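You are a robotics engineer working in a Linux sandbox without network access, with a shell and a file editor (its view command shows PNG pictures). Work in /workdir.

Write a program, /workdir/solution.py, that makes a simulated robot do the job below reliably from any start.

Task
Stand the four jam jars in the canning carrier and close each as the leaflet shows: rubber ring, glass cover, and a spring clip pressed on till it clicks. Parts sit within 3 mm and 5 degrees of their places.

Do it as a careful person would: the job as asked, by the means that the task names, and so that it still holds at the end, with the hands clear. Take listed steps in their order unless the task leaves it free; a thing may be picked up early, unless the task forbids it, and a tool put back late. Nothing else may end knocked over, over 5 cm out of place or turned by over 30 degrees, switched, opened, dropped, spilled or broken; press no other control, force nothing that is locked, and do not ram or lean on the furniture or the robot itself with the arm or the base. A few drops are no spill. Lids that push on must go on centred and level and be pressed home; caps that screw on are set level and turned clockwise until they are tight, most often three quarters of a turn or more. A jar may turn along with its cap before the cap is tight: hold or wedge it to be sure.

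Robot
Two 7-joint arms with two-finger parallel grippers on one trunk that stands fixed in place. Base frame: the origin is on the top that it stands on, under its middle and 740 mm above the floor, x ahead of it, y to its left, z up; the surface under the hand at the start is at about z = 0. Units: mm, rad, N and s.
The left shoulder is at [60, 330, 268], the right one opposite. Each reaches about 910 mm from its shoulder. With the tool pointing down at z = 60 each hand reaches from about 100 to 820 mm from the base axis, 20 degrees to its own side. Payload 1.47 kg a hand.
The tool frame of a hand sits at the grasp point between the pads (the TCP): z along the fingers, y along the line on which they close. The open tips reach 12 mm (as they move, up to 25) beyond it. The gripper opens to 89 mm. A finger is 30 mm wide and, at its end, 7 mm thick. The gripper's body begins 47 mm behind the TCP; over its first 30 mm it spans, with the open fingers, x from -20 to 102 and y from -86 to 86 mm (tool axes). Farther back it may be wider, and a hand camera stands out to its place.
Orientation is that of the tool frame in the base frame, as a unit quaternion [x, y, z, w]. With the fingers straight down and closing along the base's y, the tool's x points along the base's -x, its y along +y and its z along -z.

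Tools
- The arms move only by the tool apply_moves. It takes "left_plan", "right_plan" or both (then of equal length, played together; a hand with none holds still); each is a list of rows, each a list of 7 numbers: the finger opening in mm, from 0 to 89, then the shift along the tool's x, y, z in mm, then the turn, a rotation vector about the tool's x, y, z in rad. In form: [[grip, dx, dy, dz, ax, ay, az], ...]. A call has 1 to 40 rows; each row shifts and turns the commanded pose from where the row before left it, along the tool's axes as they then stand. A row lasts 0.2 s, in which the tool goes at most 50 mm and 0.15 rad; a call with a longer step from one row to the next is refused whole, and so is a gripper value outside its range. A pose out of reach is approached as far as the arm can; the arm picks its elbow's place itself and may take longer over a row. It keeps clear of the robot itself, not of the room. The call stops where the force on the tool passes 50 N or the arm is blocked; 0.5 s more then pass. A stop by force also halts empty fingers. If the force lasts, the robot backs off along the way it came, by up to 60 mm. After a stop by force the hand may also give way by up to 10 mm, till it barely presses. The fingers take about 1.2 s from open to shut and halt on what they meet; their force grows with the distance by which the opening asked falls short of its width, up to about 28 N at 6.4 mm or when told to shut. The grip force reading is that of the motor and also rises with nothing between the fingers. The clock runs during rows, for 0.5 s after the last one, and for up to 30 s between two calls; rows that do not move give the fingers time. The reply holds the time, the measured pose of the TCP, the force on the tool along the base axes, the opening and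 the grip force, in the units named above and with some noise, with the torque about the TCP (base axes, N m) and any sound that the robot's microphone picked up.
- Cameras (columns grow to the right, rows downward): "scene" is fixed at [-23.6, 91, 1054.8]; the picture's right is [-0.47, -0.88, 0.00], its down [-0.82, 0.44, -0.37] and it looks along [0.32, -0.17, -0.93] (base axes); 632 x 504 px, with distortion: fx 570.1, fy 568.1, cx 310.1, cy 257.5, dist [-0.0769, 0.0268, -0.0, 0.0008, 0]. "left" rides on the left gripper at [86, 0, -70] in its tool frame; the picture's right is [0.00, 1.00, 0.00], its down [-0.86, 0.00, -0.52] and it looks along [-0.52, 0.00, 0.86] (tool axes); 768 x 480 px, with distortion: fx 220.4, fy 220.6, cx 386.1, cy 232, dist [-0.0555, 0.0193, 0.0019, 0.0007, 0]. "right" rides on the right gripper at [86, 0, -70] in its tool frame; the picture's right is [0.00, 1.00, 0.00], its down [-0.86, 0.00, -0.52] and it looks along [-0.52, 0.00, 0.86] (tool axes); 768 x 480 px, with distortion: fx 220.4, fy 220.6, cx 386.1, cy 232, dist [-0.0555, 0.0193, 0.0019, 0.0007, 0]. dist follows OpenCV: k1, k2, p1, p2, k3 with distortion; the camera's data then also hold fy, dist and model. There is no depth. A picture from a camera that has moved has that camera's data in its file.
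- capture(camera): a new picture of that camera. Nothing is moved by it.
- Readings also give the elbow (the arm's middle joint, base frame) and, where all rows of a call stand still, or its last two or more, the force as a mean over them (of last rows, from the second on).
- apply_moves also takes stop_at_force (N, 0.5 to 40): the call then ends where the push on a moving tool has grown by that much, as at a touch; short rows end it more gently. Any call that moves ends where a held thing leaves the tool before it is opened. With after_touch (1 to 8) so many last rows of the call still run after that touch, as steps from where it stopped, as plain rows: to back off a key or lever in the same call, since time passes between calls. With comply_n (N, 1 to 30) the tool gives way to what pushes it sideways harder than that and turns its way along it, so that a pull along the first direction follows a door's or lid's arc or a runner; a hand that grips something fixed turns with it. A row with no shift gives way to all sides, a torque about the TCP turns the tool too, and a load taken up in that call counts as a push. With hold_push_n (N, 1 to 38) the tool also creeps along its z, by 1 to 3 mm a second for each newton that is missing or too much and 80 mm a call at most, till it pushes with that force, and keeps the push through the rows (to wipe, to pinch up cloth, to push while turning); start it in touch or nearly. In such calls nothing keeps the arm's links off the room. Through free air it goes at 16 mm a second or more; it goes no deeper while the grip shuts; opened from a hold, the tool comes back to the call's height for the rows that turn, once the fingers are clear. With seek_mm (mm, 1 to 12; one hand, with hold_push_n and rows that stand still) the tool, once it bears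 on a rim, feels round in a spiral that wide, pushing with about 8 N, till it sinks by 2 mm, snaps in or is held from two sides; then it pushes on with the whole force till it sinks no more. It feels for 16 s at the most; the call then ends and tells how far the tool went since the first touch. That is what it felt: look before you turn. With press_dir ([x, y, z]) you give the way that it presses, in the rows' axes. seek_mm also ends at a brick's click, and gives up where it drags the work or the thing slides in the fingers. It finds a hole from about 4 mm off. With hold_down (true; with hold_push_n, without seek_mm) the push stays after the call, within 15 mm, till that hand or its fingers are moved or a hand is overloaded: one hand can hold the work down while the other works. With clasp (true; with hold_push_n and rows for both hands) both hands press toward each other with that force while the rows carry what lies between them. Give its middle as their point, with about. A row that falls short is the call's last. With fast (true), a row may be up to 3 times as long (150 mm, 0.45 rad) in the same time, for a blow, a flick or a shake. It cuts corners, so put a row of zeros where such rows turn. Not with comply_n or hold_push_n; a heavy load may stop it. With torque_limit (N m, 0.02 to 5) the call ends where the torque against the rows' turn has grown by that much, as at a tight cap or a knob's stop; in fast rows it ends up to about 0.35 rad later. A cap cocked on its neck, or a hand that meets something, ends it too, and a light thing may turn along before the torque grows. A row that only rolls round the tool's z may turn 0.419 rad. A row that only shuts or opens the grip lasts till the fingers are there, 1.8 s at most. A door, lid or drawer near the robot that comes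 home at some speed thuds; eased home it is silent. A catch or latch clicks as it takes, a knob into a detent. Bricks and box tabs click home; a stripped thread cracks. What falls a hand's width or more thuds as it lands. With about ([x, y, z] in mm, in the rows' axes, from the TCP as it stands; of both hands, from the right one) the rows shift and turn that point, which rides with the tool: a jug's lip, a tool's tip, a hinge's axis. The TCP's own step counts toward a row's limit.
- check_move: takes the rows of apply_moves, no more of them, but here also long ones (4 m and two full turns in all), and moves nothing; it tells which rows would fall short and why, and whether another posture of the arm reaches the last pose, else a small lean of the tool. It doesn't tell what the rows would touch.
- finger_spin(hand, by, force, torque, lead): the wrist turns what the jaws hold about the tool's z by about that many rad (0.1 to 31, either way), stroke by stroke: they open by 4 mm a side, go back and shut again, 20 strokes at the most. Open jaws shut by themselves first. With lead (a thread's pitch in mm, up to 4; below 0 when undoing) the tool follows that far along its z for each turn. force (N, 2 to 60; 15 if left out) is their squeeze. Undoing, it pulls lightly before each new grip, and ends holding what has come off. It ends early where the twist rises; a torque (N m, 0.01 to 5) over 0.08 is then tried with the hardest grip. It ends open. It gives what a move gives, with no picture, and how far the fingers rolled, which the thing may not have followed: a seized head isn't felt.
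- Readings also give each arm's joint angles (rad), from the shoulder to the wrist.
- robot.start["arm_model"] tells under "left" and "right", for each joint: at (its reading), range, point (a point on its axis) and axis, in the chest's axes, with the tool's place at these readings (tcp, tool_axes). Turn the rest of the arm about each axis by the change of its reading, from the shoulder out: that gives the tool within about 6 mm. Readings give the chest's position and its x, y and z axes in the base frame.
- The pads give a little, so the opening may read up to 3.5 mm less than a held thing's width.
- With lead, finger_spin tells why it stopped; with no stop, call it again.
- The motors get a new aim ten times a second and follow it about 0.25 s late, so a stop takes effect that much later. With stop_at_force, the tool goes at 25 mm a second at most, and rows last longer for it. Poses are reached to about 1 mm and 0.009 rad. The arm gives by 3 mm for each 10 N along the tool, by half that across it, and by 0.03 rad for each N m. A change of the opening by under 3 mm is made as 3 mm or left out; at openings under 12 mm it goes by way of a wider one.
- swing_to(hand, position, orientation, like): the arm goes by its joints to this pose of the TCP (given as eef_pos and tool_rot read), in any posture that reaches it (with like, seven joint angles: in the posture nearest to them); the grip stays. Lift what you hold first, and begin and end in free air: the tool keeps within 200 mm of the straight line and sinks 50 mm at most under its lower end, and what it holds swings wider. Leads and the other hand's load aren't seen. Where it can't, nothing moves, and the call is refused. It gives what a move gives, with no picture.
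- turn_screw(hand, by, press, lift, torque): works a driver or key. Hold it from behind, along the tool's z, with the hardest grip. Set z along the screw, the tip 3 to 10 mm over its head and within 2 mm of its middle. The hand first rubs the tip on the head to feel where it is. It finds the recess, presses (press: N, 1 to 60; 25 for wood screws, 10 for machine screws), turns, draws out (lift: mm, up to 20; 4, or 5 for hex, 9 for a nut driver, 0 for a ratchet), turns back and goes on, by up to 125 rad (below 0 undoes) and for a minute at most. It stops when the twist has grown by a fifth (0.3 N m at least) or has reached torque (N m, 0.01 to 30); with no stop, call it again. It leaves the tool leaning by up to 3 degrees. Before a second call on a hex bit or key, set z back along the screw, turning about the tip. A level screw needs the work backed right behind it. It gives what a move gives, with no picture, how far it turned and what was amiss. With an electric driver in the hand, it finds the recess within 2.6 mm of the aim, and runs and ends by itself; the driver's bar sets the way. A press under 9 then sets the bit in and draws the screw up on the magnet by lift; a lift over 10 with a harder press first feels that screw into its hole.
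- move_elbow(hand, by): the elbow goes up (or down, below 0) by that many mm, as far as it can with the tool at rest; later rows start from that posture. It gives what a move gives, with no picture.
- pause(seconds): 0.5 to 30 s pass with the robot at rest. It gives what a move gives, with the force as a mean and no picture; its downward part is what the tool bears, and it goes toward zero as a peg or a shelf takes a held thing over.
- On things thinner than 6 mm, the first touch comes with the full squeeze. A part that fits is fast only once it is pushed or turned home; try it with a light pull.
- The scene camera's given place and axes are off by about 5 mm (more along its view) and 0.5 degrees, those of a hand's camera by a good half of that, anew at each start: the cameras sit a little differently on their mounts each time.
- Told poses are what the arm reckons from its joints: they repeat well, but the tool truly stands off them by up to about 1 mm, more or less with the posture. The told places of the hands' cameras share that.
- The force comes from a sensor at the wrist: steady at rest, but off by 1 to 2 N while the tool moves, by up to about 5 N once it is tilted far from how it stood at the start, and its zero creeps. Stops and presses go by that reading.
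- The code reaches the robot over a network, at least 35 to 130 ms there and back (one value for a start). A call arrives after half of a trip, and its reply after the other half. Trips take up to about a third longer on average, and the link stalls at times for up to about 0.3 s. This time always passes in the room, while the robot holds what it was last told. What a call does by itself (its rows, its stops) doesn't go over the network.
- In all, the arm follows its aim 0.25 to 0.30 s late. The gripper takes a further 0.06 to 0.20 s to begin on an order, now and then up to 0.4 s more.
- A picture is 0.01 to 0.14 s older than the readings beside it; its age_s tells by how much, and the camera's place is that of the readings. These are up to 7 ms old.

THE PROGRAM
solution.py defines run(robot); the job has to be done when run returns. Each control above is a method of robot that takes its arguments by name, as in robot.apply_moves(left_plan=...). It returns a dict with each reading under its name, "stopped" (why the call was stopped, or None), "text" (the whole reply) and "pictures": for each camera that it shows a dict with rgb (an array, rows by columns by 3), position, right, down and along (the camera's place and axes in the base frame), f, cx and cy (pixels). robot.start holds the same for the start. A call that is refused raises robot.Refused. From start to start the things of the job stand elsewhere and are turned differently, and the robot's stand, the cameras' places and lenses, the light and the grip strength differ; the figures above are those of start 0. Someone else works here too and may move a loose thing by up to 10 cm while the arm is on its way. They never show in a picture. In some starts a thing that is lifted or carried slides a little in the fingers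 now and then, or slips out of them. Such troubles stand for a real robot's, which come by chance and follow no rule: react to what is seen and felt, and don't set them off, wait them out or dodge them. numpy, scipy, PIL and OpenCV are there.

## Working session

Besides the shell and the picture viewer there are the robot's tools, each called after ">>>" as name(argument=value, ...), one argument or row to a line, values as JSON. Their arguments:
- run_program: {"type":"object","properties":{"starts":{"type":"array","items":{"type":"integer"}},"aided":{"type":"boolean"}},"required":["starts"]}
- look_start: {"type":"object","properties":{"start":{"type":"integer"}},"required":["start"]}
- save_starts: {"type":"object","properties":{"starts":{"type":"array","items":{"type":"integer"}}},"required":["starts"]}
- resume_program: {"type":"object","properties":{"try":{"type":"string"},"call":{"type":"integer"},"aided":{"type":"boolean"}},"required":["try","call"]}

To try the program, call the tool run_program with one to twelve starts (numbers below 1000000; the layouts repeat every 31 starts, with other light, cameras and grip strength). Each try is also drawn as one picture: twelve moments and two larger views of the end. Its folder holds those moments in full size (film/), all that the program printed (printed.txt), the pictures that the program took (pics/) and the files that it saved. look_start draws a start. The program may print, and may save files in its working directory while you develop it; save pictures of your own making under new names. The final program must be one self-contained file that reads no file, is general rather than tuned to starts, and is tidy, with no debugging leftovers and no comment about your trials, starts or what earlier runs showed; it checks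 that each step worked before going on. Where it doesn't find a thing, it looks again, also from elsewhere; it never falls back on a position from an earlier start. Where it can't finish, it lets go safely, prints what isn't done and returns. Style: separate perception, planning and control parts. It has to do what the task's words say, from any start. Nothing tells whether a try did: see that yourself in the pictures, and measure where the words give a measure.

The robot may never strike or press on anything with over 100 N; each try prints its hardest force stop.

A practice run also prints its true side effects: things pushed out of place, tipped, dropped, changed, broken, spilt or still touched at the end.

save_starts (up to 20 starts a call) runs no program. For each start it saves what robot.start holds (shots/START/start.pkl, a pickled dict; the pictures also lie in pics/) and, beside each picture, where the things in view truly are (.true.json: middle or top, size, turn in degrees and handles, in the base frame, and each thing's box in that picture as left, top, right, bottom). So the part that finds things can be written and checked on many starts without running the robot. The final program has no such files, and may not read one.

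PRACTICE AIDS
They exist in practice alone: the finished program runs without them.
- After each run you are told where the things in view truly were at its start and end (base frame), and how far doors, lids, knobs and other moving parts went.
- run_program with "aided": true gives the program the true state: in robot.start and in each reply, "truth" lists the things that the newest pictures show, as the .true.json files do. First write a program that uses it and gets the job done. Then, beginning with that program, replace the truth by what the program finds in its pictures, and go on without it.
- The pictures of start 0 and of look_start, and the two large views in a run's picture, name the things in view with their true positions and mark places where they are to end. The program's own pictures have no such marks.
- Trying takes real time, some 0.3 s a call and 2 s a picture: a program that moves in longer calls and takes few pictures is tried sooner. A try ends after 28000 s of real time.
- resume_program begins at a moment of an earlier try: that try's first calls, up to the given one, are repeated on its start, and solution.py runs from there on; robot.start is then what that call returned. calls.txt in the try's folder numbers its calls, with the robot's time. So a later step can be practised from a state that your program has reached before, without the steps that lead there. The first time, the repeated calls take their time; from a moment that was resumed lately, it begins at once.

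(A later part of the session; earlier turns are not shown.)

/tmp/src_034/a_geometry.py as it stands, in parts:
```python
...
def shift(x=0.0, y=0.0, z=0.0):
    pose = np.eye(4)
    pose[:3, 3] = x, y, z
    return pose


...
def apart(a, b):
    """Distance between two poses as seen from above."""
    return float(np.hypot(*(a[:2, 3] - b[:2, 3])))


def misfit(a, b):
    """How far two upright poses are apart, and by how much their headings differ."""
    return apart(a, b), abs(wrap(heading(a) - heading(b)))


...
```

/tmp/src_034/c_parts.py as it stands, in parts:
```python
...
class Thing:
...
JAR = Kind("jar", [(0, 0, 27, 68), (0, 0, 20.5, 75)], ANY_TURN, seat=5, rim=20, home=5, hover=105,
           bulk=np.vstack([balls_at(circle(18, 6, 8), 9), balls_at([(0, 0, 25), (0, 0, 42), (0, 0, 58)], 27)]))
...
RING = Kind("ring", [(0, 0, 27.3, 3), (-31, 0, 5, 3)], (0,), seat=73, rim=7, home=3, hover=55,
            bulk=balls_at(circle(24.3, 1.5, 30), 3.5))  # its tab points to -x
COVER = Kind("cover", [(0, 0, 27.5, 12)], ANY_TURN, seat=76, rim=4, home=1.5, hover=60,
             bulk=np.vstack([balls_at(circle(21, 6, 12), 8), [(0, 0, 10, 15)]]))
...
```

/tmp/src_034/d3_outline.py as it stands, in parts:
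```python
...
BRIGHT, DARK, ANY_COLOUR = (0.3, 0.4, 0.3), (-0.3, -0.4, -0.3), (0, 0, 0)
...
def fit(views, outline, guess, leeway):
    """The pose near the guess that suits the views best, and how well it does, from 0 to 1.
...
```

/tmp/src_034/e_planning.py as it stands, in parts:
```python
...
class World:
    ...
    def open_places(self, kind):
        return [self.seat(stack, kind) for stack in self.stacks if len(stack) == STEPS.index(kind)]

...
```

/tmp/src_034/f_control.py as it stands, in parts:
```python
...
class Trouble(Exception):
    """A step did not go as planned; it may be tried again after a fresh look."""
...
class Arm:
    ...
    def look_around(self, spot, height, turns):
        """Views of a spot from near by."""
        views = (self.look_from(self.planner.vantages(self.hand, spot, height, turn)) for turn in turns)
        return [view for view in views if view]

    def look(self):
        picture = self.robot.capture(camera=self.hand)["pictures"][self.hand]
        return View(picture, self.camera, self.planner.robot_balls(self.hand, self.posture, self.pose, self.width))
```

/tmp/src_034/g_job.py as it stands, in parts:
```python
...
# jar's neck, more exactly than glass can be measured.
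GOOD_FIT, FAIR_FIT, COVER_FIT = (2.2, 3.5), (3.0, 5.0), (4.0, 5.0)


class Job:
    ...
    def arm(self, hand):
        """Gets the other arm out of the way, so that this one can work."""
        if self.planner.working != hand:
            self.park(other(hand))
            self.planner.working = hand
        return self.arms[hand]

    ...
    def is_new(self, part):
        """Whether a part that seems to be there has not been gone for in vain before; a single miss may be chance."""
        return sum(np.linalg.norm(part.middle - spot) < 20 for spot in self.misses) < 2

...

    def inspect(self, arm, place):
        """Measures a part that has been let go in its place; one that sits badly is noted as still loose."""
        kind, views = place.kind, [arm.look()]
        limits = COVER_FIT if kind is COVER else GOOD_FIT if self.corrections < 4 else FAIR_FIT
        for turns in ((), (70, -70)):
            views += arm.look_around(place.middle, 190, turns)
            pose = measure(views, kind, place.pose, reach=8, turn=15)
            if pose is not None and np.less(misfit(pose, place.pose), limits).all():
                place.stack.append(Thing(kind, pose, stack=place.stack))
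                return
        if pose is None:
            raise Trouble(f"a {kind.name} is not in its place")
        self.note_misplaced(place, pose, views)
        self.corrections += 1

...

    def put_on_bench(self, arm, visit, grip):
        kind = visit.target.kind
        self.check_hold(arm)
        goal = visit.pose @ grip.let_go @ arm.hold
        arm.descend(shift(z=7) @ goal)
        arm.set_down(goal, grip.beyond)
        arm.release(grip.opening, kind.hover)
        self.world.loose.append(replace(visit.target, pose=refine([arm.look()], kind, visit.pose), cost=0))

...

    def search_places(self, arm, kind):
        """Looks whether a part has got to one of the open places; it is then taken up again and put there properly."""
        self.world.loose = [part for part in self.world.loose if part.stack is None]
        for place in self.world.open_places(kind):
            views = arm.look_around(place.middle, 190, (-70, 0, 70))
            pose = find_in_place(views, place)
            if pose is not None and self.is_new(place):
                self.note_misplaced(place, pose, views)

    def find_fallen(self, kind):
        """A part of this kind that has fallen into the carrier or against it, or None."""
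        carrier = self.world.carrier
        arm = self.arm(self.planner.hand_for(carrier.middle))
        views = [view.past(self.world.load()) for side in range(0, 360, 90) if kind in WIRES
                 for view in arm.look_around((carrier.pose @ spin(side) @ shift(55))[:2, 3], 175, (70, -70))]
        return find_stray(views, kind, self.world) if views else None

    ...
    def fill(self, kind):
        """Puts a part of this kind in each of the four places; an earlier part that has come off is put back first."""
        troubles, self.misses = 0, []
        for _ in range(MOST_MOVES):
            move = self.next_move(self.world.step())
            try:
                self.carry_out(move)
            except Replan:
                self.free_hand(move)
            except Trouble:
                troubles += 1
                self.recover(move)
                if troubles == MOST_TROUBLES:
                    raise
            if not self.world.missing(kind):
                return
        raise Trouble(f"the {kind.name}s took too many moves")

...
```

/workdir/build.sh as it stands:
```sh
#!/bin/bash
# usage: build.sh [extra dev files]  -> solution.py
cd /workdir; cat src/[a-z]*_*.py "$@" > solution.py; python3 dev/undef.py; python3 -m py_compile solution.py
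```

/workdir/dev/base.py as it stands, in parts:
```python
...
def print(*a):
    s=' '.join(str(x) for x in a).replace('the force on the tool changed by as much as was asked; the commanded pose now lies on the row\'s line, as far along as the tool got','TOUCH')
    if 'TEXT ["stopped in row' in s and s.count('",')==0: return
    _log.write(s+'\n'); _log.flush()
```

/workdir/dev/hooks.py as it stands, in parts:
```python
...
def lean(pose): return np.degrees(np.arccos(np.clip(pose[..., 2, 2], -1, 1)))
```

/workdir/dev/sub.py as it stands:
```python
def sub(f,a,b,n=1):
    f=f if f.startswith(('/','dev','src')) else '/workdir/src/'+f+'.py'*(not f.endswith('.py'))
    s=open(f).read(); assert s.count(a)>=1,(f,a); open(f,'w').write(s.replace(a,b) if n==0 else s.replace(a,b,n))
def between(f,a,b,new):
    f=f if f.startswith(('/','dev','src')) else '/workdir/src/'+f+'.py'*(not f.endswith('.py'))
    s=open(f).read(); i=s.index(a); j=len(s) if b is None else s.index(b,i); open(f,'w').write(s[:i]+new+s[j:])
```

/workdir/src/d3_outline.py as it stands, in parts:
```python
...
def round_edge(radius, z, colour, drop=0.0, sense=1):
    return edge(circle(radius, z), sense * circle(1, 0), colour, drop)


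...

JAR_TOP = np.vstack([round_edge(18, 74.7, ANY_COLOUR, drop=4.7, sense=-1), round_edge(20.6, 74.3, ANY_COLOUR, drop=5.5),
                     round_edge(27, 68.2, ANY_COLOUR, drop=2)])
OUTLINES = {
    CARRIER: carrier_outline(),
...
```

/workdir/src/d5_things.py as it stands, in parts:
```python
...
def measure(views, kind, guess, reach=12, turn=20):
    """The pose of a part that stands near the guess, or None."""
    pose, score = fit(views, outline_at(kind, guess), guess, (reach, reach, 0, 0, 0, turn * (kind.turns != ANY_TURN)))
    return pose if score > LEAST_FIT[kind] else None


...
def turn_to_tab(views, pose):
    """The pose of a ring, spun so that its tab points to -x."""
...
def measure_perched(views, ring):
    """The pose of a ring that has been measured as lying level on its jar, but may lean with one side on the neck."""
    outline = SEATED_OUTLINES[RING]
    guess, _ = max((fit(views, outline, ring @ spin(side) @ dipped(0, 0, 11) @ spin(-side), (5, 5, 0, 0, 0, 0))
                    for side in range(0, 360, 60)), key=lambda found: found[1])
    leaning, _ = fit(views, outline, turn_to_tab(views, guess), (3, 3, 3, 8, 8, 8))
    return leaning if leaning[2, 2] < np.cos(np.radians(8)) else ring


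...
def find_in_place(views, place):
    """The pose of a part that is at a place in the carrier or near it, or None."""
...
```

```bash
cd /workdir; cat > /tmp/e1.py <<'E'
exec(open('/workdir/dev/sub.py').read())
sub('d3_outline','''JAR_TOP = np.vstack([round_edge(18, 74.7, ANY_COLOUR, drop=4.7, sense=-1), round_edge(20.6, 74.3, ANY_COLOUR, drop=5.5),
                     round_edge(27, 68.2, ANY_COLOUR, drop=2)])
''','''JAR_MOUTH = round_edge(18, 74.7, ANY_COLOUR, drop=4.7, sense=-1)
JAR_TOP = np.vstack([JAR_MOUTH, round_edge(20.6, 74.3, ANY_COLOUR, drop=5.5), round_edge(27, 68.2, ANY_COLOUR, drop=2)])
''')
sub('d5_things','''    leaning, _ = fit(views, outline, turn_to_tab(views, guess), (3, 3, 3, 8, 8, 8))
    return leaning if leaning[2, 2] < np.cos(np.radians(8)) else ring
''','''    leaning, score = fit(views, outline, turn_to_tab(views, guess), (3, 3, 3, 8, 8, 8))
    _, level_score = fit(views, outline, ring, (3, 3, 3, 0, 0, 8))
    return leaning if score > 1.04 * level_score and leaning[2, 2] < np.cos(np.radians(8)) else ring


def off_neck(views, ring):
    """How far a ring on a jar lies off the middle of the jar's mouth."""
    return apart(ring, fit(views, JAR_MOUTH, shift(*ring[:2, 3], JAR.seat), (5, 5, 0, 0, 0, 0))[0])
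''')
sub('g_job','''GOOD_FIT, FAIR_FIT, COVER_FIT = (2.2, 3.5), (3.0, 5.0), (4.0, 5.0)
''','''GOOD_FIT, FAIR_FIT = {JAR: (2.2, 3.5), RING: (1.7, 3.5), COVER: (4.0, 5.0)}, (3.0, 5.0)
''')
between('g_job','    def inspect(self','    def put_on_bench','''    def sits_well(self, views, pose, place):
        """Whether a part is as it should be in its place. A ring is judged by the neck that shows in it."""
        distance, angle = misfit(pose, place.pose)
        if place.kind is RING:
            distance = max(off_neck(views, pose), distance - 0.5 if len(views) == 1 else 0)
        return np.less((distance, angle), np.maximum(GOOD_FIT[place.kind], FAIR_FIT * (self.corrections >= 4))).all()

    def inspect(self, arm, place):
        """Measures a part that has been let go in its place; one that sits badly is noted as still loose."""
        kind, views = place.kind, [arm.look()]
        for turns in ((), (70, -70)):
            views += arm.look_around(place.middle, 190, turns)
            pose = measure(views, kind, place.pose, reach=8, turn=15)
            if pose is not None and self.sits_well(views, pose, place):
                place.stack.append(Thing(kind, pose, stack=place.stack))
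                return
        if pose is None:
            raise Trouble(f"a {kind.name} is not in its place")
        self.note_misplaced(place, pose, views)
        self.corrections += 1

    def note_misplaced(self, place, pose, views):
        self.world.loose.append(replace(place, pose=measure_perched(views, pose) if place.kind is RING else pose))

''')
E
python3 /tmp/e1.py; grep -n "FIT\b" src/g_job.py
```

```text
16:GOOD_FIT, FAIR_FIT = {JAR: (2.2, 3.5), RING: (1.7, 3.5), COVER: (4.0, 5.0)}, (3.0, 5.0)
222:        return np.less((distance, angle), np.maximum(GOOD_FIT[place.kind], FAIR_FIT * (self.corrections >= 4))).all()
386:            move = abs(askew) > FAIR_FIT[1] - 2 and cheapest(self.planner.moves([clip], [clip]))
```

```bash
cd /workdir; cat > /tmp/e2.py <<'E'
exec(open('/workdir/dev/sub.py').read())
between('g_job','    def sits_well(self','    def inspect(self','''    def sits_well(self, views, pose, place):
        """Whether a part is as it should be in its place. A ring is judged by the neck that shows in it."""
        kind, (distance, angle) = place.kind, misfit(pose, place.pose)
        if kind is RING:
            distance = max(off_neck(views, pose), distance - 0.5 if len(views) == 1 else 0)
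        limits = GOOD_FIT[kind] if self.corrections < 4 else np.maximum(GOOD_FIT[kind], FAIR_FIT)
        return np.less((distance, angle), limits).all()

''')
sub('g_job','''        self.note_misplaced(place, pose, views)
        self.corrections += 1
''','''        self.note_misplaced(place, pose, views)
''')
sub('g_job','''if place.kind is RING else pose))
''','''if place.kind is RING else pose))
        self.corrections += 1
''')
between('g_job','    def search_places(self','    def find_fallen','''    def search_places(self, arm, kind):
        """Looks whether a part has got to one of the open places; unless it surely sits well, it is put there anew."""
        self.world.loose = [part for part in self.world.loose if part.stack is None]
        for place in self.world.open_places(kind):
            views = arm.look_around(place.middle, 190, (-70, 0, 70))
            pose = find_in_place(views, place)
            if pose is None:
                continue
            if kind is RING and self.sits_well(views, pose, place):
                place.stack.append(Thing(kind, pose, stack=place.stack))
            elif kind is RING or self.is_new(place):  # a ring, by its colour, is never a false find
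                self.note_misplaced(place, pose, views)

''')
sub('g_job','''        troubles, self.misses = 0, []
''','''        troubles, self.misses, self.corrections = 0, [], 0
''')
E
python3 /tmp/e2.py; sed -n '/def recover/,/def true_up/p' src/g_job.py
```

```text
    def recover(self, move):
        """Looks at everything anew; at the carrier too if the hand had got as far as that."""
        at_carrier = apart(self.arms[self.planner.working].pose, self.world.carrier.pose) < 150
        put_back = self.free_hand(move)
        views = self.survey(OVERVIEW)
        if at_carrier:
            kind = self.world.step()
            self.check_carrier(self.arm(move.hand), views)
            if not put_back or kind.name != move.pick.target.kind.name:
                self.search_places(self.arm(move.hand), kind)
        self.take_stock(views)

    # ---- the steps

    def next_move(self, kind):
        move = None if any(self.world.stacks) else self.planner.early_move()
        for attempt in range(4):
            if attempt > 1:
                self.dislodge(kind)
            if attempt:
                self.planner.shunned.clear()
                self.take_stock(self.survey(OVERVIEW))
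            move = move or self.planner.next_move(*self.world.work_for(kind))
            if move:
                return move
        raise Trouble(f"no {kind.name} was found that can be brought to its place")

    def carry_out(self, move):
        arm = self.arm(move.hand)
        if not self.planner.can_carry(move):
            raise Replan("there is no free way for the part")
        self.pick(arm, move.pick, move.grip)
        arm.travel(move.place.hover, move.place.posture)
        put = self.put_on_bench if move.place.target.stack is None else self.put_in_place
        put(arm, move.place, move.grip)
        self.planner.shunned.clear()

    def fill(self, kind):
        """Puts a part of this kind in each of the four places; an earlier part that has come off is put back first."""
        troubles, self.misses, self.corrections = 0, [], 0
        for _ in range(MOST_MOVES):
            move = self.next_move(self.world.step())
            try:
                self.carry_out(move)
            except Replan:
                self.free_hand(move)
            except Trouble:
                troubles += 1
                self.recover(move)
                if troubles == MOST_TROUBLES:
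                    raise
            if not self.world.missing(kind):
                return
        raise Trouble(f"the {kind.name}s took too many moves")

    def true_up(self):
```

```bash
cd /workdir; ./build.sh dev/hooks.py dev/live.py; head -20 dev/env.py; cat > /tmp/t41.py <<'E'
src=open('/tmp/t21.py').read().split("O=SEATED")[0]; exec(src)
for name,V,ring,tilt,c in C:
    p=measure_perched(V,ring)
    print(name,'tilt',tilt,'off1 %.1f off3 %.1f'%(off_neck(V[:1],measure(V[:1],RING,ring,8,15)),off_neck(V,ring)),'perched lean %.1f'%lean(p),flush=True)
E
python3 /tmp/t41.py; cat dev/ex_topple.py dev/topple_starts.txt; cat dev/ex_ring.py; cat dev/drops.py
```

```text
import os,glob,time,sys
os.chdir('/tmp'); sys.path[:0]=['/workdir/dev','/workdir']
from vw import grid,zoom
from data import *
exec(''.join(open(f).read() for f in sorted(glob.glob('/workdir/src/[a-z]*_*.py'))))
exec(open('/workdir/dev/hooks.py').read())
DEBUG=False
np.set_printoptions(precision=2,suppress=True,linewidth=170)
class Run:
    def __init__(s,run):
        s.name=run; s.R=recs(run); s.start=start(run); s.w=World(); s.p=Planner(s.start,s.w)
        for h in HANDS: s.p.rest(h,s.p.parking[h][1])
        s.cam={h:HandCamera(pic(f'/workdir/runs/{run}/pics/000_{h}.png'),s.tool(s.start,h)) for h in HANDS}
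        f=f'/workdir/runs/{run}/cal.pkl'
        if os.path.exists(f):
            for h,c in pickle.load(open(f,'rb')).items(): s.cam[h].correction=c
    def tool(s,st,h): return rigid(st[h+'_eef_pos'],Rotation.from_quat(st[h+'_tool_rot']))
    def view(s,r):
        h=r['cam']; st=r['state']; p=pic(r); v=View(p,s.cam[h],s.p.robot_balls(h,np.array(st[h+'_joint angles']),s.tool(st,h),st[h+'_grip_width'])); v.rec=r; v.bgr=p['rgb'][...,::-1].copy(); return v
    def views(s,tag,h=None): return [s.view(r) for r in s.R if r['tag'].startswith(tag) and h in (None,r['cam'])]
cal (array([166.17, 155.59]), np.float64(92.3))
cal (array([167.59, 156.31]), np.float64(91.7))
157:76 tilt 0 off1 0.8 off3 0.5 perched lean 0.0
157:100 tilt 0 off1 0.7 off3 0.3 perched lean 0.0
157:129 tilt 0 off1 1.0 off3 0.9 perched lean 0.0
159:127 tilt 0 off1 0.7 off3 0.8 perched lean 0.0
159:158 tilt 9 off1 2.2 off3 2.2 perched lean 0.0
159:165 tilt 11 off1 2.2 off3 3.0 perched lean 11.2
159:177 tilt 18 off1 3.2 off3 5.2 perched lean 16.3
161:57 tilt 0 off1 0.5 off3 0.8 perched lean 0.0
166:63 tilt 0 off1 0.7 off3 0.8 perched lean 0.0
166:85 tilt 16 off1 1.4 off3 4.6 perched lean 15.3
157:125 tilt 0 off1 1.1 off3 0.8 perched lean 0.0
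161:123 tilt 0 off1 0.9 off3 1.1 perched lean 0.0
209:352 tilt 0 off1 0.7 off3 0.4 perched lean 0.0
209:408 tilt 0 off1 0.1 off3 0.2 perched lean 0.0
209:484 tilt 0 off1 0.8 off3 0.6 perched lean 0.0
209:572 tilt 0 off1 2.0 off3 2.0 perched lean 0.0

# ---- toppled jars ----
if start_number() in eval(open('/workdir/dev/topple_starts.txt').read()):
    RIGHTING_GRIPS[JAR]=[replace(GRIPS[JAR][0],let_go=shift(-27+40,0,1.5)@pitch(-47)@shift(27),beyond=0)]
    @_wrap(Planner,'route')
    def _(old,p,hand,start,goal,opening,kind=None,hold=None):
        return old(p,hand,start,goal,opening,replace(JAR) if kind is JAR and _TOPPLING else kind,hold)
    _TOPPLING=[1]
    @_wrap(Job,'fill')
    def _(old,job,kind):
        w,p=job.world,job.planner; spots=[]
        for n in range(3):
            move=cheapest(p.moves([t for t in w.loose if t.kind is JAR],p.bench_places(JAR),righting=True))
            if not move: break
            log('TOPPLE',move.hand,move.place.pose[:2,3],heading(move.place.pose))
            try: job.carry_out(move)
            except Trouble: job.free_hand(move); continue
            w.loose.pop(); arm=job.arms[move.hand]; SPY.tag='near%d'%n
            arm.look_around(move.place.pose[:2,3],200,(0,))
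            T=[t for t in SPY.truth if 'jar' in t['name'] and t['tilt']>45]; log('LYING',T)
            if T:
                t=min(T,key=lambda t:np.hypot(*(t['centre'][:2]-move.place.pose[:2,3])))
                w.loose.append(Thing(LYING_JAR,shift(*t['centre'][:2])@spin(heading(move.place.pose)+180)))
                arm.look_around(np.array(t['centre'][:2]),174,(70,0,-70))
            SPY.tag='work'
        _TOPPLING.clear(); SPY.tag='lying'; views=job.survey(OVERVIEW); SPY.tag='work'
        job.take_stock(views); old(job,kind); raise Trouble('enough')
[170,171,172,173,174,175,176,177]

# ---- ring insertion trials ----
_DICE=np.random.default_rng(start_number()); _N=[0]
@_wrap(Arm,'feel_home')
def _(old,arm,goal):
    if arm.kind is RING:
        a=_DICE.uniform(0,6.283); r=_DICE.choice([0,1.5,2.2],p=[.2,.5,.3]); x,y=r*np.cos(a),r*np.sin(a); log('OFFSET %.1f %.1f'%(x,y)); goal=beside(goal,x,y); arm.nudges.clear()
    return old(arm,goal)
@_wrap(Job,'inspect')
def _(old,job,arm,place):
    old(job,arm,place)
    if place.kind is RING and len(place.stack)==2:
        _N[0]+=1
        if _N[0]%4: job.world.loose.append(place.stack.pop())
@_wrap(Job,'fill')
def _(old,job,kind):
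    if kind is COVER: raise Trouble('enough')
    old(job,kind)

# ---- deliberate drops over the carrier (stress test) ----
_PLAN=eval(open('/workdir/dev/drop_plan.txt').read()).get(start_number(),{})
_DICE=np.random.default_rng(start_number()); _DROPPED={}
def _truth_of(name): return [(t['name'][-6:],np.round(t['centre']).astype(int).tolist(),round(t['yaw']),t['tilt']) for t in SPY.truth or [] if name in t['name']]
@_wrap(Job,'put_in_place')
def _(old,job,arm,visit,grip):
    kind=arm.kind; key=(kind.name,4-job.world.missing(kind))
    if key[1] in _PLAN.get(kind.name,()) and key not in _DROPPED:
        _DROPPED[key]=1
        c=job.world.carrier.middle; at=(arm.aim@inv(arm.hold))[:2,3]
        a=np.arctan2(*(at-c)[::-1])+_DICE.choice([-1,1])*_DICE.uniform(.4,1.0); to=c+_DICE.uniform(55,95)*np.array([np.cos(a),np.sin(a)]); d=to-at; d*=min(1,80/np.linalg.norm(d))
        arm.glide(shift(*d,_DICE.uniform(5,40))@arm.aim)
        log('DROP',kind.name,(arm.aim@inv(arm.hold))[:3,3],'carrier',c,heading(job.world.carrier.pose))
        o=arm.opening; arm.kind=arm.hold=None
        w=inv(arm.aim)[:3,:3]@np.r_[_DICE.normal(0,4,2),0]
        arm._play([[grip.opening+6,*w,0,0,0]]*2+[[grip.opening+6,*-w,0,0,0]]*2); arm.opening=grip.opening+6
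        arm.look(); log('LANDED',_truth_of({'ring':'seal'}.get(kind.name,kind.name)))
        raise Trouble(f'a {kind.name} slipped out (dropped)')
    return old(job,arm,visit,grip)
```

```bash
cd /workdir; ./build.sh dev/hooks.py dev/live.py dev/ex_topple.py dev/ex_ring.py
```

```text
(no output)
```

>>> run_program(
  starts=[174,175,176,177,159,209],
  aided=true,
)

```text
start 174: the program ran to its end; ended at 1240 s after 738 calls; force stops 0; side effects: none; picture: runs/035_start174/film.png
truly, at the start (base frame, mm): canning carrier middle [416.0, -176.0, 33.0], turned -23.0 degrees; fresh jam jar middle [213.0, 291.0, 38.0], turned 113.0 degrees; rubber sealing ring middle [289.0, -354.0, 17.0], turned -88.0 degrees; glass cover middle [161.0, -80.0, 6.0], turned -157.0 degrees; fresh jam jar middle [340.0, 292.0, 38.0], turned 26.0 degrees; rubber sealing ring middle [280.0, -445.0, 17.0], turned -90.0 degrees; glass cover middle [220.0, 210.0, 6.0], turned -6.0 degrees; fresh jam jar middle [488.0, 215.0, 38.0], turned -46.0 degrees; rubber sealing ring middle [370.0, -355.0, 17.0], turned -90.0 degrees; glass cover middle [287.0, 21.0, 6.0], turned -5.0 degrees; fresh jam jar middle [408.0, 32.0, 38.0], turned 40.0 degrees; rubber sealing ring middle [370.0, -434.0, 17.0], turned -92.0 degrees; glass cover middle [163.0, 50.0, 6.0], turned -178.0 degrees; spring clip middle [225.0, -245.0, 7.0], turned 16.0 degrees; spring clip middle [131.0, -488.0, 7.0], turned 14.0 degrees; spring clip middle [553.0, -478.0, 7.0], turned -91.0 degrees
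truly, at the end (base frame, mm): canning carrier middle [416.0, -176.0, 33.0], turned -23.0 degrees; fresh jam jar middle [439.0, -234.0, 43.0], turned 115.0 degrees; rubber sealing ring middle [289.0, -354.0, 17.0], turned -88.0 degrees; glass cover middle [161.0, -80.0, 6.0], turned -157.0 degrees; fresh jam jar middle [473.0, -153.0, 43.0], turned -6.0 degrees; rubber sealing ring middle [280.0, -445.0, 17.0], turned -90.0 degrees; glass cover middle [220.0, 210.0, 6.0], turned -6.0 degrees; fresh jam jar middle [393.0, -121.0, 43.0], turned 153.0 degrees; rubber sealing ring middle [370.0, -355.0, 17.0], turned -90.0 degrees; glass cover middle [287.0, 21.0, 6.0], turned -5.0 degrees; fresh jam jar middle [360.0, -199.0, 43.0], turned 33.0 degrees; rubber sealing ring middle [370.0, -434.0, 17.0], turned -92.0 degrees; glass cover middle [163.0, 50.0, 6.0], turned -178.0 degrees; spring clip middle [225.0, -245.0, 7.0], turned 16.0 degrees; spring clip middle [131.0, -488.0, 7.0], turned 14.0 degrees; spring clip middle [553.0, -478.0, 7.0], turned -91.0 degrees
Not done, because enough. Not in place: 4 of the rings, 4 of the covers, 4 of the clips.

start 175: the program ran to its end; ended at 700 s after 460 calls; force stops 0; side effects: none; picture: runs/035_start175/film.png
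truly, at the start (base frame, mm): canning carrier middle [271.0, -209.0, 33.0], turned 5.0 degrees; rubber sealing ring middle [281.0, -464.0, 17.0], turned -89.0 degrees; glass cover middle [435.0, -185.0, 6.0], turned -27.0 degrees; fresh jam jar middle [71.0, -149.0, 38.0], turned -75.0 degrees; rubber sealing ring middle [280.0, -545.0, 17.0], turned -90.0 degrees; glass cover middle [308.0, 77.0, 6.0], turned -139.0 degrees; fresh jam jar middle [592.0, 20.0, 38.0], turned -72.0 degrees; rubber sealing ring middle [370.0, -455.0, 17.0], turned -90.0 degrees; glass cover middle [337.0, -372.0, 6.0], turned 126.0 degrees; fresh jam jar middle [454.0, -44.0, 38.0], turned 17.0 degrees; rubber sealing ring middle [370.0, -545.0, 17.0], turned -90.0 degrees; glass cover middle [442.0, 149.0, 6.0], turned -107.0 degrees; spring clip middle [372.0, -700.0, 7.0], turned 151.0 degrees; spring clip middle [533.0, -260.0, 7.0], turned 126.0 degrees; spring clip middle [478.0, -501.0, 7.0], turned 156.0 degrees; leaflet middle [727.0, -278.0, 133.0], turned -90.0 degrees
truly, at the end (base frame, mm): canning carrier middle [271.0, -209.0, 33.0], turned 5.0 degrees; fresh jam jar middle [317.0, -247.0, 43.0], turned -37.0 degrees; rubber sealing ring middle [281.0, -464.0, 17.0], turned -89.0 degrees; glass cover middle [435.0, -185.0, 6.0], turned -27.0 degrees; fresh jam jar middle [310.0, -162.0, 43.0], turned 34.0 degrees; rubber sealing ring middle [280.0, -545.0, 17.0], turned -90.0 degrees; glass cover middle [308.0, 77.0, 6.0], turned -139.0 degrees; fresh jam jar middle [231.0, -255.0, 43.0], turned -82.0 degrees; rubber sealing ring middle [370.0, -455.0, 17.0], turned -90.0 degrees; glass cover middle [337.0, -372.0, 6.0], turned 126.0 degrees; fresh jam jar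 middle [225.0, -170.0, 43.0], turned -73.0 degrees; rubber sealing ring middle [370.0, -545.0, 17.0], turned -90.0 degrees; glass cover middle [442.0, 149.0, 6.0], turned -107.0 degrees; spring clip middle [127.0, -671.0, 7.0], turned -16.0 degrees; spring clip middle [372.0, -700.0, 7.0], turned 151.0 degrees; spring clip middle [533.0, -260.0, 7.0], turned 126.0 degrees
Not done, because enough. Not in place: 4 of the rings, 4 of the covers, 4 of the clips.

start 176: the program ran to its end; ended at 727 s after 495 calls; force stops 0; side effects: none; picture: runs/035_start176/film.png
truly, at the start (base frame, mm): canning carrier middle [271.0, -4.0, 33.0], turned -18.0 degrees; fresh jam jar middle [434.0, 203.0, 38.0], turned 29.0 degrees; rubber sealing ring middle [287.0, -264.0, 17.0], turned -98.0 degrees; glass cover middle [440.0, 429.0, 6.0], turned -9.0 degrees; fresh jam jar middle [534.0, 249.0, 38.0], turned -76.0 degrees; rubber sealing ring middle [288.0, -344.0, 17.0], turned -90.0 degrees; glass cover middle [230.0, 165.0, 6.0], turned 2.0 degrees; fresh jam jar middle [527.0, 140.0, 38.0], turned 112.0 degrees; rubber sealing ring middle [370.0, -255.0, 17.0], turned -90.0 degrees; glass cover middle [298.0, 284.0, 6.0], turned -86.0 degrees; fresh jam jar middle [494.0, -206.0, 38.0], turned -159.0 degrees; rubber sealing ring middle [370.0, -330.0, 17.0], turned -86.0 degrees; glass cover middle [215.0, 326.0, 6.0], turned -164.0 degrees; spring clip middle [492.0, -507.0, 7.0], turned 83.0 degrees; spring clip middle [500.0, -342.0, 7.0], turned -164.0 degrees; spring clip middle [303.0, -448.0, 7.0], turned -17.0 degrees
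truly, at the end (base frame, mm): canning carrier middle [271.0, -4.0, 33.0], turned -18.0 degrees; fresh jam jar middle [217.0, -31.0, 43.0], turned -149.0 degrees; rubber sealing ring middle [287.0, -264.0, 17.0], turned -98.0 degrees; glass cover middle [440.0, 429.0, 6.0], turned -9.0 degrees; fresh jam jar middle [243.0, 50.0, 43.0], turned -29.0 degrees; rubber sealing ring middle [288.0, -344.0, 17.0], turned -90.0 degrees; glass cover middle [230.0, 165.0, 6.0], turned 2.0 degrees; fresh jam jar middle [298.0, -59.0, 43.0], turned 144.0 degrees; rubber sealing ring middle [370.0, -255.0, 17.0], turned -90.0 degrees; glass cover middle [298.0, 284.0, 6.0], turned -86.0 degrees; fresh jam jar middle [326.0, 25.0, 43.0], turned -167.0 degrees; rubber sealing ring middle [370.0, -330.0, 17.0], turned -86.0 degrees; glass cover middle [215.0, 326.0, 6.0], turned -164.0 degrees; spring clip middle [492.0, -507.0, 7.0], turned 83.0 degrees; spring clip middle [500.0, -342.0, 7.0], turned -164.0 degrees; spring clip middle [303.0, -448.0, 7.0], turned -17.0 degrees
Not done, because enough. Not in place: 4 of the rings, 4 of the covers, 4 of the clips.

start 177: the program ran to its end; ended at 802 s after 518 calls; force stops 0; side effects: none; picture: runs/035_start177/film.png
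truly, at the start (base frame, mm): canning carrier middle [165.0, -156.0, 33.0], turned 169.0 degrees; fresh jam jar middle [355.0, -181.0, 38.0], turned -14.0 degrees; rubber sealing ring middle [280.0, -455.0, 17.0], turned -90.0 degrees; glass cover middle [446.0, 168.0, 6.0], turned -96.0 degrees; fresh jam jar middle [212.0, 108.0, 38.0], turned -60.0 degrees; rubber sealing ring middle [285.0, -534.0, 17.0], turned -92.0 degrees; glass cover middle [531.0, -38.0, 6.0], turned 58.0 degrees; fresh jam jar middle [483.0, -140.0, 38.0], turned 73.0 degrees; rubber sealing ring middle [370.0, -455.0, 17.0], turned -90.0 degrees; glass cover middle [542.0, -372.0, 6.0], turned -67.0 degrees; fresh jam jar middle [440.0, -51.0, 38.0], turned -6.0 degrees; rubber sealing ring middle [370.0, -545.0, 17.0], turned -90.0 degrees; glass cover middle [374.0, 49.0, 6.0], turned -100.0 degrees; spring clip middle [85.0, -505.0, 7.0], turned 4.0 degrees; spring clip middle [210.0, -763.0, 7.0], turned 24.0 degrees; spring clip middle [193.0, -597.0, 7.0], turned -38.0 degrees
truly, at the end (base frame, mm): canning carrier middle [165.0, -156.0, 33.0], turned 169.0 degrees; fresh jam jar middle [131.0, -105.0, 43.0], turned 36.0 degrees; rubber sealing ring middle [280.0, -455.0, 17.0], turned -90.0 degrees; glass cover middle [446.0, 168.0, 6.0], turned -96.0 degrees; fresh jam jar middle [216.0, -121.0, 43.0], turned -71.0 degrees; rubber sealing ring middle [285.0, -534.0, 17.0], turned -92.0 degrees; glass cover middle [531.0, -38.0, 6.0], turned 58.0 degrees; fresh jam jar middle [114.0, -190.0, 43.0], turned 143.0 degrees; rubber sealing ring middle [370.0, -455.0, 17.0], turned -90.0 degrees; glass cover middle [542.0, -372.0, 6.0], turned -67.0 degrees; fresh jam jar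 middle [199.0, -205.0, 43.0], turned 68.0 degrees; rubber sealing ring middle [370.0, -545.0, 17.0], turned -90.0 degrees; glass cover middle [374.0, 49.0, 6.0], turned -100.0 degrees; spring clip middle [85.0, -505.0, 7.0], turned 4.0 degrees; spring clip middle [210.0, -763.0, 7.0], turned 24.0 degrees; spring clip middle [193.0, -597.0, 7.0], turned -38.0 degrees
Not done, because enough. Not in place: 4 of the rings, 4 of the covers, 4 of the clips.

start 159: the program ran to its end; ended at 1346 s after 1252 calls; force stops 0; side effects: none; picture: runs/035_start159/film.png
truly, at the start (base frame, mm): canning carrier middle [285.0, -80.0, 33.0], turned 95.0 degrees; fresh jam jar middle [105.0, 203.0, 38.0], turned 175.0 degrees; rubber sealing ring middle [285.0, -263.0, 17.0], turned -97.0 degrees; glass cover middle [247.0, 322.0, 6.0], turned 171.0 degrees; fresh jam jar middle [532.0, 285.0, 38.0], turned 133.0 degrees; rubber sealing ring middle [280.0, -342.0, 17.0], turned -89.0 degrees; glass cover middle [182.0, 95.0, 6.0], turned 15.0 degrees; fresh jam jar middle [515.0, 130.0, 38.0], turned -87.0 degrees; rubber sealing ring middle [369.0, -258.0, 17.0], turned -91.0 degrees; glass cover middle [482.0, -89.0, 6.0], turned -89.0 degrees; fresh jam jar middle [302.0, 119.0, 38.0], turned 179.0 degrees; rubber sealing ring middle [370.0, -345.0, 17.0], turned -90.0 degrees; glass cover middle [298.0, 406.0, 6.0], turned 148.0 degrees; spring clip middle [566.0, -376.0, 7.0], turned 88.0 degrees; spring clip middle [501.0, -465.0, 7.0], turned 163.0 degrees; spring clip middle [178.0, -512.0, 7.0], turned -25.0 degrees
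truly, at the end (base frame, mm): canning carrier middle [285.0, -80.0, 33.0], turned 95.0 degrees; fresh jam jar middle [237.0, -41.0, 43.0], turned -105.0 degrees; rubber sealing ring middle [328.0, -121.0, 75.0], turned -85.0 degrees; glass cover middle [247.0, 322.0, 6.0], turned 171.0 degrees; fresh jam jar middle [245.0, -127.0, 43.0], turned 70.0 degrees; rubber sealing ring middle [319.0, -35.0, 75.0], turned -84.0 degrees; glass cover middle [182.0, 95.0, 6.0], turned 15.0 degrees; fresh jam jar middle [332.0, -120.0, 43.0], turned 177.0 degrees; rubber sealing ring middle [232.0, -41.0, 75.0], turned -85.0 degrees; glass cover middle [482.0, -89.0, 6.0], turned -89.0 degrees; fresh jam jar middle [324.0, -34.0, 43.0], turned 171.0 degrees; rubber sealing ring middle [240.0, -128.0, 75.0], turned -86.0 degrees; glass cover middle [298.0, 406.0, 6.0], turned 148.0 degrees; spring clip middle [566.0, -376.0, 7.0], turned 88.0 degrees; spring clip middle [501.0, -465.0, 7.0], turned 163.0 degrees; spring clip middle [178.0, -512.0, 7.0], turned -25.0 degrees
Not done, because enough. Not in place: 4 of the covers, 4 of the clips.

start 209: the program ran to its end; ended at 1599 s after 1449 calls; force stops 0; side effects: none; picture: runs/035_start209/film.png
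truly, at the start (base frame, mm): canning carrier middle [167.0, 156.0, 33.0], turned 92.0 degrees; fresh jam jar middle [293.0, 494.0, 38.0], turned -104.0 degrees; rubber sealing ring middle [289.0, -58.0, 17.0], turned -94.0 degrees; glass cover middle [458.0, 172.0, 6.0], turned 101.0 degrees; fresh jam jar middle [314.0, 329.0, 38.0], turned -169.0 degrees; rubber sealing ring middle [285.0, -142.0, 17.0], turned -90.0 degrees; glass cover middle [162.0, 608.0, 6.0], turned -79.0 degrees; fresh jam jar middle [404.0, 352.0, 38.0], turned 106.0 degrees; rubber sealing ring middle [370.0, -55.0, 17.0], turned -90.0 degrees; glass cover middle [569.0, 111.0, 6.0], turned -177.0 degrees; fresh jam jar middle [509.0, 415.0, 38.0], turned 43.0 degrees; rubber sealing ring middle [370.0, -145.0, 17.0], turned -90.0 degrees; glass cover middle [486.0, 530.0, 6.0], turned 87.0 degrees; spring clip middle [94.0, -84.0, 7.0], turned -7.0 degrees; spring clip middle [441.0, -281.0, 7.0], turned -13.0 degrees; spring clip middle [524.0, 27.0, 7.0], turned -83.0 degrees
truly, at the end (base frame, mm): canning carrier middle [167.0, 156.0, 33.0], turned 92.0 degrees; fresh jam jar middle [123.0, 199.0, 43.0], turned -130.0 degrees; rubber sealing ring middle [131.0, 112.0, 75.0], turned 93.0 degrees; glass cover middle [458.0, 172.0, 6.0], turned 101.0 degrees; fresh jam jar middle [209.0, 200.0, 43.0], turned -146.0 degrees; rubber sealing ring middle [128.0, 199.0, 75.0], turned 92.0 degrees; glass cover middle [162.0, 608.0, 6.0], turned -79.0 degrees; fresh jam jar middle [213.0, 116.0, 43.0], turned 40.0 degrees; rubber sealing ring middle [218.0, 116.0, 75.0], turned 92.0 degrees; glass cover middle [569.0, 111.0, 6.0], turned -177.0 degrees; fresh jam jar middle [127.0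, 112.0, 43.0], turned -15.0 degrees; rubber sealing ring middle [214.0, 200.0, 75.0], turned 92.0 degrees; glass cover middle [486.0, 530.0, 6.0], turned 87.0 degrees; spring clip middle [94.0, -84.0, 7.0], turned -7.0 degrees; spring clip middle [441.0, -281.0, 7.0], turned -13.0 degrees; spring clip middle [524.0, 27.0, 7.0], turned -83.0 degrees
Not done, because enough. Not in place: 4 of the covers, 4 of the clips.
```

```bash
cd /workdir; for s in 174 175 176 177 159 209; do echo == $s; grep -E "^(TOPPLE|LYING|EXAM|TROUBLE|ASKEW|ABSENT|PLACED|OFFSET|NOMOVE|MOVE|Traceback|GRASP False)" runs/035_start$s/log.txt | cut -c1-150 | awk '{if($1=="MOVE")print $1,$2,$3,$4,$5,$6,$8,$9,$10; else if($1=="LYING") print "LYING"; else print}' | tr '\n' ';' | cut -c1-3500; echo; done
```

```text
== 174
EXAM LYING_CLIP [553.0, -480.0] -> LYING_CLIP [553.0, -479.0] z 0.0 lean 0.0;EXAM LYING_CLIP [365.0, -611.0] -> LYING_CLIP [366.0, -611.0] z 0.0 lean 0.0;TOPPLE right [505.0, -330.0] 0.0;LYING;TOPPLE left [205.0, -165.0] -75.0;LYING;TOPPLE left [280.0, -75.0] -60.0;LYING;EXAM LYING_JAR [477.0, -333.0] -> LYING_JAR [476.0, -334.0] z 0.0 lean 0.0;EXAM LYING_JAR [197.0, -140.0] -> LYING_JAR [196.0, -139.0] z 0.0 lean 0.0;EXAM LYING_JAR [260.0, -55.0] -> LYING_JAR [261.0, -54.0] z 0.0 lean 0.0;EXAM LYING_CLIP [553.0, -479.0] -> LYING_CLIP [553.0, -479.0] z 0.0 lean 0.0;EXAM LYING_CLIP [365.0, -610.0] -> LYING_CLIP [366.0, -611.0] z 0.0 lean 0.0;MOVE left jar [340.0, 291.0, 0.0] seat [471.0, -153.0,;TROUBLE a jar slipped out of the fingers;EXAM LYING_JAR [477.0, -334.0] -> LYING_JAR [476.0, -334.0] z 0.0 lean 0.0;EXAM LYING_JAR [262.0, -55.0] -> LYING_JAR [263.0, -55.0] z 0.0 lean 0.0;EXAM LYING_JAR [197.0, -140.0] -> LYING_JAR [196.0, -139.0] z 0.0 lean 0.0;EXAM LYING_CLIP [553.0, -479.0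] -> LYING_CLIP [553.0, -479.0] z 0.0 lean 0.0;EXAM LYING_CLIP [365.0, -610.0] -> LYING_CLIP [366.0, -611.0] z 0.0 lean 0.0;MOVE left jar [334.0, 287.0, 0.0] seat [471.0, -153.0,;PLACED jar [0.8, 0.1] 0.0;MOVE left jarU [263.0, -55.0, 0.0] spot [460.0, 225.0,;TROUBLE a jar slipped out of the fingers;EXAM LYING_JAR [477.0, -333.0] -> LYING_JAR [476.0, -334.0] z 0.0 lean 0.0;EXAM LYING_JAR [197.0, -140.0] -> LYING_JAR [196.0, -139.0] z 0.0 lean 0.0;EXAM LYING_JAR [307.0, -86.0] -> LYING_JAR [306.0, -84.0] z 0.0 lean 0.0;EXAM LYING_CLIP [553.0, -479.0] -> LYING_CLIP [553.0, -479.0] z 0.0 lean 0.0;EXAM LYING_CLIP [365.0, -610.0] -> LYING_CLIP [366.0, -611.0] z 0.0 lean 0.0;MOVE right jarU [476.0, -334.0, 0.0] spot [460.0, -540.0,;MOVE right jar [461.0, -541.0, 0.0] seat [438.0, -232.0,;PLACED jar [-2.05, -0.55] 0.0;MOVE right jarU [196.0, -139.0, 0.0] spot [460.0, -540.0,;MOVE right jar [461.0, -543.0, 0.0] seat [395.0, -121.0,;PLACED jar [-0.6, -0.3] 0.0;MOVE right jarU [306.0, -84.0, 0.0] spot [460.0, -540.0,;MOVE right jar [456.0, -537.0, 0.0] seat [361.0, -199.0,;PLACED jar [-0.65, 0.7] 0.0;TROUBLE enough;

== 175
EXAM LYING_CLIP [371.0, -702.0] -> LYING_CLIP [371.0, -700.0] z 0.0 lean 0.0;TOPPLE right [535.0, -150.0] 15.0;TROUBLE a jar slipped out of the fingers;TOPPLE left [505.0, -390.0] -60.0;LYING;TOPPLE left [535.0, -150.0] -45.0;LYING;EXAM LYING_JAR [515.0, -136.0] -> LYING_JAR [515.0, -136.0] z 0.0 lean 0.0;EXAM LYING_JAR [486.0, -369.0] -> LYING_JAR [487.0, -369.0] z 0.0 lean 0.0;EXAM LYING_CLIP [370.0, -702.0] -> LYING_CLIP [371.0, -701.0] z 0.0 lean 0.0;MOVE right jar [206.0, 214.0, 0.0] seat [317.0, -247.0,;PLACED jar [1.3, -0.2] 0.0;MOVE left jar [79.0, -148.0, 0.0] seat [310.0, -163.0,;EXAM JAR [79.0, -148.0] -> JAR [71.0, -148.0] z 0.0 lean 0.0;TROUBLE a jar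 is not quite where it was seen;MOVE left jar [71.0, -148.0, 0.0] seat [310.0, -163.0,;PLACED jar [0.1, 0.15] 0.0;MOVE left jarU [515.0, -136.0, 0.0] spot [175.0, 105.0,;MOVE left jar [175.0, 104.0, 0.0] seat [232.0, -254.0,;PLACED jar [0.7, 0.5] 0.0;MOVE left jarU [487.0, -369.0, 0.0] spot [175.0, 105.0,;MOVE left jar [176.0, 106.0, 0.0] seat [224.0, -170.0,;PLACED jar [-0.35, -1.1] 0.0;TROUBLE enough;

== 176
TOPPLE left [160.0, -165.0] -75.0;LYING;TOPPLE left [490.0, 345.0] 0.0;LYING;TOPPLE left [445.0, 60.0] -30.0;LYING;EXAM LYING_JAR [423.0, 77.0] -> LYING_JAR [422.0, 77.0] z 0.0 lean 0.0;EXAM LYING_JAR [464.0, 349.0] -> LYING_JAR [464.0, 348.0] z 0.0 lean 0.0;EXAM LYING_JAR [153.0, -137.0] -> LYING_JAR [153.0, -137.0] z 0.0 lean 0.0;MOVE left jar [494.0, -207.0, 0.0] seat [325.0, 24.0,;PLACED jar [1.6, -0.2] 0.0;MOVE right jarU [153.0, -137.0, 0.0] spot [490.0, -195.0,;MOVE left jar [491.0, -196.0, 0.0] seat [217.0, -31.0,;PLACED jar [-0.15, -0.75] 0.0;MOVE left jarU [464.0, 348.0, 0.0] spot [400.0, 210.0,;MOVE left jar [399.0, 211.0, 0.0] seat [243.0, 50.0,;PLACED jar [-0.85, -0.15] 0.0;MOVE right jarU [422.0, 77.0, 0.0] spot [490.0, -195.0,;MOVE left jar [489.0, -192.0, 0.0] seat [299.0, -56.0,;PLACED jar [-0.8, -0.35] 0.0;TROUBLE enough;

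== 177
EXAM LYING_CLIP [405.0, -739.0] -> LYING_CLIP [408.0, -738.0] z 0.0 lean 0.0;TOPPLE left [490.0, 60.0] -30.0;LYING;TOPPLE left [415.0, -255.0] -60.0;LYING;TOPPLE left [445.0, -60.0] -45.0;LYING;EXAM LYING_JAR [473.0, 84.0] -> LYING_JAR [472.0, 84.0] z 0.0 lean 0.0;EXAM LYING_JAR [429.0, -37.0] -> LYING_JAR [430.0, -37.0] z 0.0 lean 0.0;EXAM LYING_JAR [396.0, -233.0] -> LYING_JAR [396.0, -233.0] z 0.0 lean 0.0;EXAM LYING_CLIP [405.0, -740.0] -> LYING_CLIP [408.0, -738.0] z 0.0 lean 0.0;MOVE left jar [214.0, 109.0, 0.0] seat [215.0, -121.0,;PLACED jar [0.65, -1.35] 0.0;MOVE left jarU [472.0, 84.0, 0.0] spot [220.0, 90.0,;MOVE left jar [221.0, 90.0, 0.0] seat [132.0, -105.0,;PLACED jar [0.1, -0.05] 0.0;MOVE left jarU [396.0, -233.0, 0.0] spot [490.0, 60.0,;MOVE left jar [483.0, 64.0, 0.0] seat [199.0, -205.0,;PLACED jar [1.1, -0.1] 0.0;MOVE left jarU [430.0, -37.0, 0.0] spot [490.0, 60.0,;MOVE left jar [491.0, 60.0, 0.0] seat [116.0, -189.0,;PLACED jar [-0.8, 0.25] 0.0;TROUBLE enough;

== 159
MOVE left jar [302.0, 118.0, 0.0] seat [324.0, -35.0,;PLACED jar [0.4, -0.15] 0.0;MOVE left jar [533.0, 283.0, 0.0] seat [246.0, -126.0,;PLACED jar [1.5, 0.35] 0.0;MOVE left jar [514.0, 129.0, 0.0] seat [331.0, -120.0,;PLACED jar [0.35, -1.5] 0.0;MOVE right jar [107.0, 203.0, 0.0] seat [239.0, -42.0,;PLACED jar [0.25, 0.4] 0.0;MOVE right ring [290.0, -264.0, 15.0] seat [331.0, -119.0,;OFFSET 0.6 -1.4;PLACED ring [-1.4, -2.45] 0.11;MOVE right ring [331.0, -121.0, 73.0] seat [332.0, -118.0,;OFFSET -1.0 1.2;PLACED ring [-0.9, 0.15] -0.22;MOVE right ring [330.0, -120.0, 73.0] seat [331.0, -120.0,;OFFSET 1.5 -0.1;PLACED ring [0.3, -1.15] -0.44;MOVE right ring [331.0, -121.0, 73.0] seat [331.0, -120.0,;OFFSET 2.2 -0.0;PLACED ring [1.6, -0.55] 0.11;MOVE right ring [285.0, -342.0, 15.0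] seat [324.0, -34.0,;OFFSET 0.8 1.3;PLACED ring [-0.5, 0.55] 0.89;MOVE right ring [323.0, -34.0, 73.0] seat [324.0, -35.0,;OFFSET 0.0 0.0;PLACED ring [0.05, -0.1] 0.55;MOVE right ring [324.0, -34.0, 73.0] seat [324.0, -34.0,;OFFSET 0.8 1.3;PLACED ring [-0.75, 0.25] 0.67;MOVE right ring [323.0, -34.0, 73.0] seat [324.0, -34.0,;OFFSET -1.4 0.4;PLACED ring [0.55, -0.45] 0.67;MOVE right ring [374.0, -346.0, 15.0] seat [244.0, -128.0,;OFFSET -0.3 -2.2;TROUBLE a ring did not go home in its place;MOVE right ring [374.0, -348.0, 15.0] seat [246.0, -126.0,;OFFSET -0.0 -0.0;PLACED ring [-1.15, -0.8] 2.55;MOVE left ring [245.0, -128.0, 73.0] seat [246.0, -127.0,;OFFSET 1.7 -1.4;PLACED ring [-0.1, -1.65] -0.67;MOVE left ring [244.0, -129.0, 73.0] seat [244.0, -128.0,;OFFSET 0.2 1.5;PLACED ring [-0.55, 0.7] -0.55;MOVE left ring [244.0, -127.0, 73.0] seat [245.0, -128.0,;OFFSET 0.7 -1.3;PLACED ring [-0.55, -2.2] -1.0;MOVE left ring [373.0, -259.0, 15.0] seat [238.0, -41.0,;OFFSET -0.1 2.2;PLACED ring [-0.9, 1.9] 0.11;MOVE left ring [237.0, -40.0, 73.0] seat [238.0, -42.0,;OFFSET -0.6 1.4;PLACED ring [0.5, -0.7] -1.0;MOVE left ring [237.0, -40.0, 73.0] seat [237.0, -40.0,;OFFSET 1.4 0.6;PLACED ring [-0.5, -0.05] -0.89;MOVE left ring [237.0, -41.0, 73.0] seat [237.0, -41.0,;OFFSET -2.1 -0.5;PLACED ring [-0.65, -0.6] -0.33;TROUBLE enough;

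== 209
EXAM LYING_CLIP [93.0, -84.0] -> LYING_CLIP [93.0, -83.0] z 0.0 lean 0.0;MOVE left jar [314.0, 329.0, 0.0] seat [211.0, 115.0,;EXAM JAR [314.0, 329.0] -> nothing;TROUBLE a jar is not where it was seen;EXAM LYING_CLIP [93.0, -85.0] -> LYING_CLIP [93.0, -83.0] z 0.0 lean 0.0;MOVE left jar [403.0, 351.0, 0.0] seat [211.0, 115.0,;PLACED jar [0.8, -1.05] 0.0;MOVE left jar [509.0, 414.0, 0.0] seat [126.0, 112.0,;PLACED jar [-0.55, -0.3] 0.0;MOVE right jar [251.0, 354.0, 0.0] seat [208.0, 200.0,;PLACED jar [0.25, 1.45] 0.0;MOVE left jar [295.0, 494.0, 0.0] seat [122.0, 198.0,;PLACED jar [0.3, 1.45] 0.0;MOVE left ring [293.0, -59.0, 15.0] seat [126.0, 112.0,;OFFSET -0.3 1.5;PLACED ring [-2.2, 1.5] -1.11;MOVE left ring [127.0, 111.0, 73.0] seat [124.0, 112.0,;OFFSET -0.0 -0.0;PLACED ring [-2.05, 0.3] 0.11;MOVE left ring [127.0, 111.0, 73.0] seat [125.0, 112.0,;OFFSET 1.4 1.7;PLACED ring [-0.1, 0.2] -0.22;MOVE left ring [126.0, 111.0, 73.0] seat [126.0, 111.0,;OFFSET 0.1 -2.2;PLACED ring [0.75, -1.95] 1.11;MOVE right ring [288.0, -143.0, 15.0] seat [121.0, 198.0,;OFFSET 1.2 1.0;PLACED ring [-1.3, 0.5] 0.67;MOVE right ring [122.0, 197.0, 73.0] seat [120.0, 197.0,;OFFSET 1.2 -1.8;PLACED ring [-1.3, -1.05] 0.11;MOVE right ring [122.0, 198.0, 73.0] seat [121.0, 197.0,;OFFSET 1.4 0.4;PLACED ring [-0.9, 0.65] -0.44;MOVE right ring [122.0, 197.0, 73.0] seat [121.0, 198.0,;OFFSET 1.3 -0.7;PLACED ring [-1.15, -0.7] -0.55;MOVE right ring [374.0, -145.0, 15.0] seat [207.0, 199.0,;OFFSET 0.0 -0.0;PLACED ring [-0.9, -0.1] -0.44;MOVE right ring [208.0, 200.0, 73.0] seat [208.0, 200.0,;OFFSET 1.5 0.3;PLACED ring [1.05, 0.1] -0.44;MOVE right ring [208.0, 200.0, 73.0] seat [209.0, 200.0,;OFFSET 1.1 1.1;PLACED ring [-0.85, 0.65] -0.22;MOVE right ring [209.0, 200.0, 73.0] seat [208.0, 201.0,;OFFSET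 0.3 1.5;PLACED ring [0.6, 0.65] -0.33;MOVE right ring [374.0, -55.0, 15.0] seat [211.0, 116.0,;OFFSET 0.3 -2.2;PLACED ring [-0.95, -0.95] 0.22;MOVE right ring [211.0, 116.0, 73.0] seat [210.0, 115.0,;OFFSET 1.4 -0.6;PLACED ring [-0.1, -0.25] -0.33;MOVE right ring [212.0, 116.0, 73.0] seat [212.0, 116.0,;OFFSET 0.9 -2.0;TROUBLE a ring did not go home in its place;EXAM LYING_CLIP [93.0, -85.0] -> LYING_CLIP [92.0, -83.0] z 0.0 lean 0.0;MOVE left ring [212.0, 116.0, 73.0] seat [212.0, 116.0,;OFFSET 2.1 -0.6;PLACED ring [-0.25, -0.5] -0.44;MOVE left ring [212.0, 117.0, 73.0] seat [212.0, 117.0,;OFFSET -1.5 0.4;PLACED ring [-0.5, 0.5] -0.33;TROUBLE enough;
```

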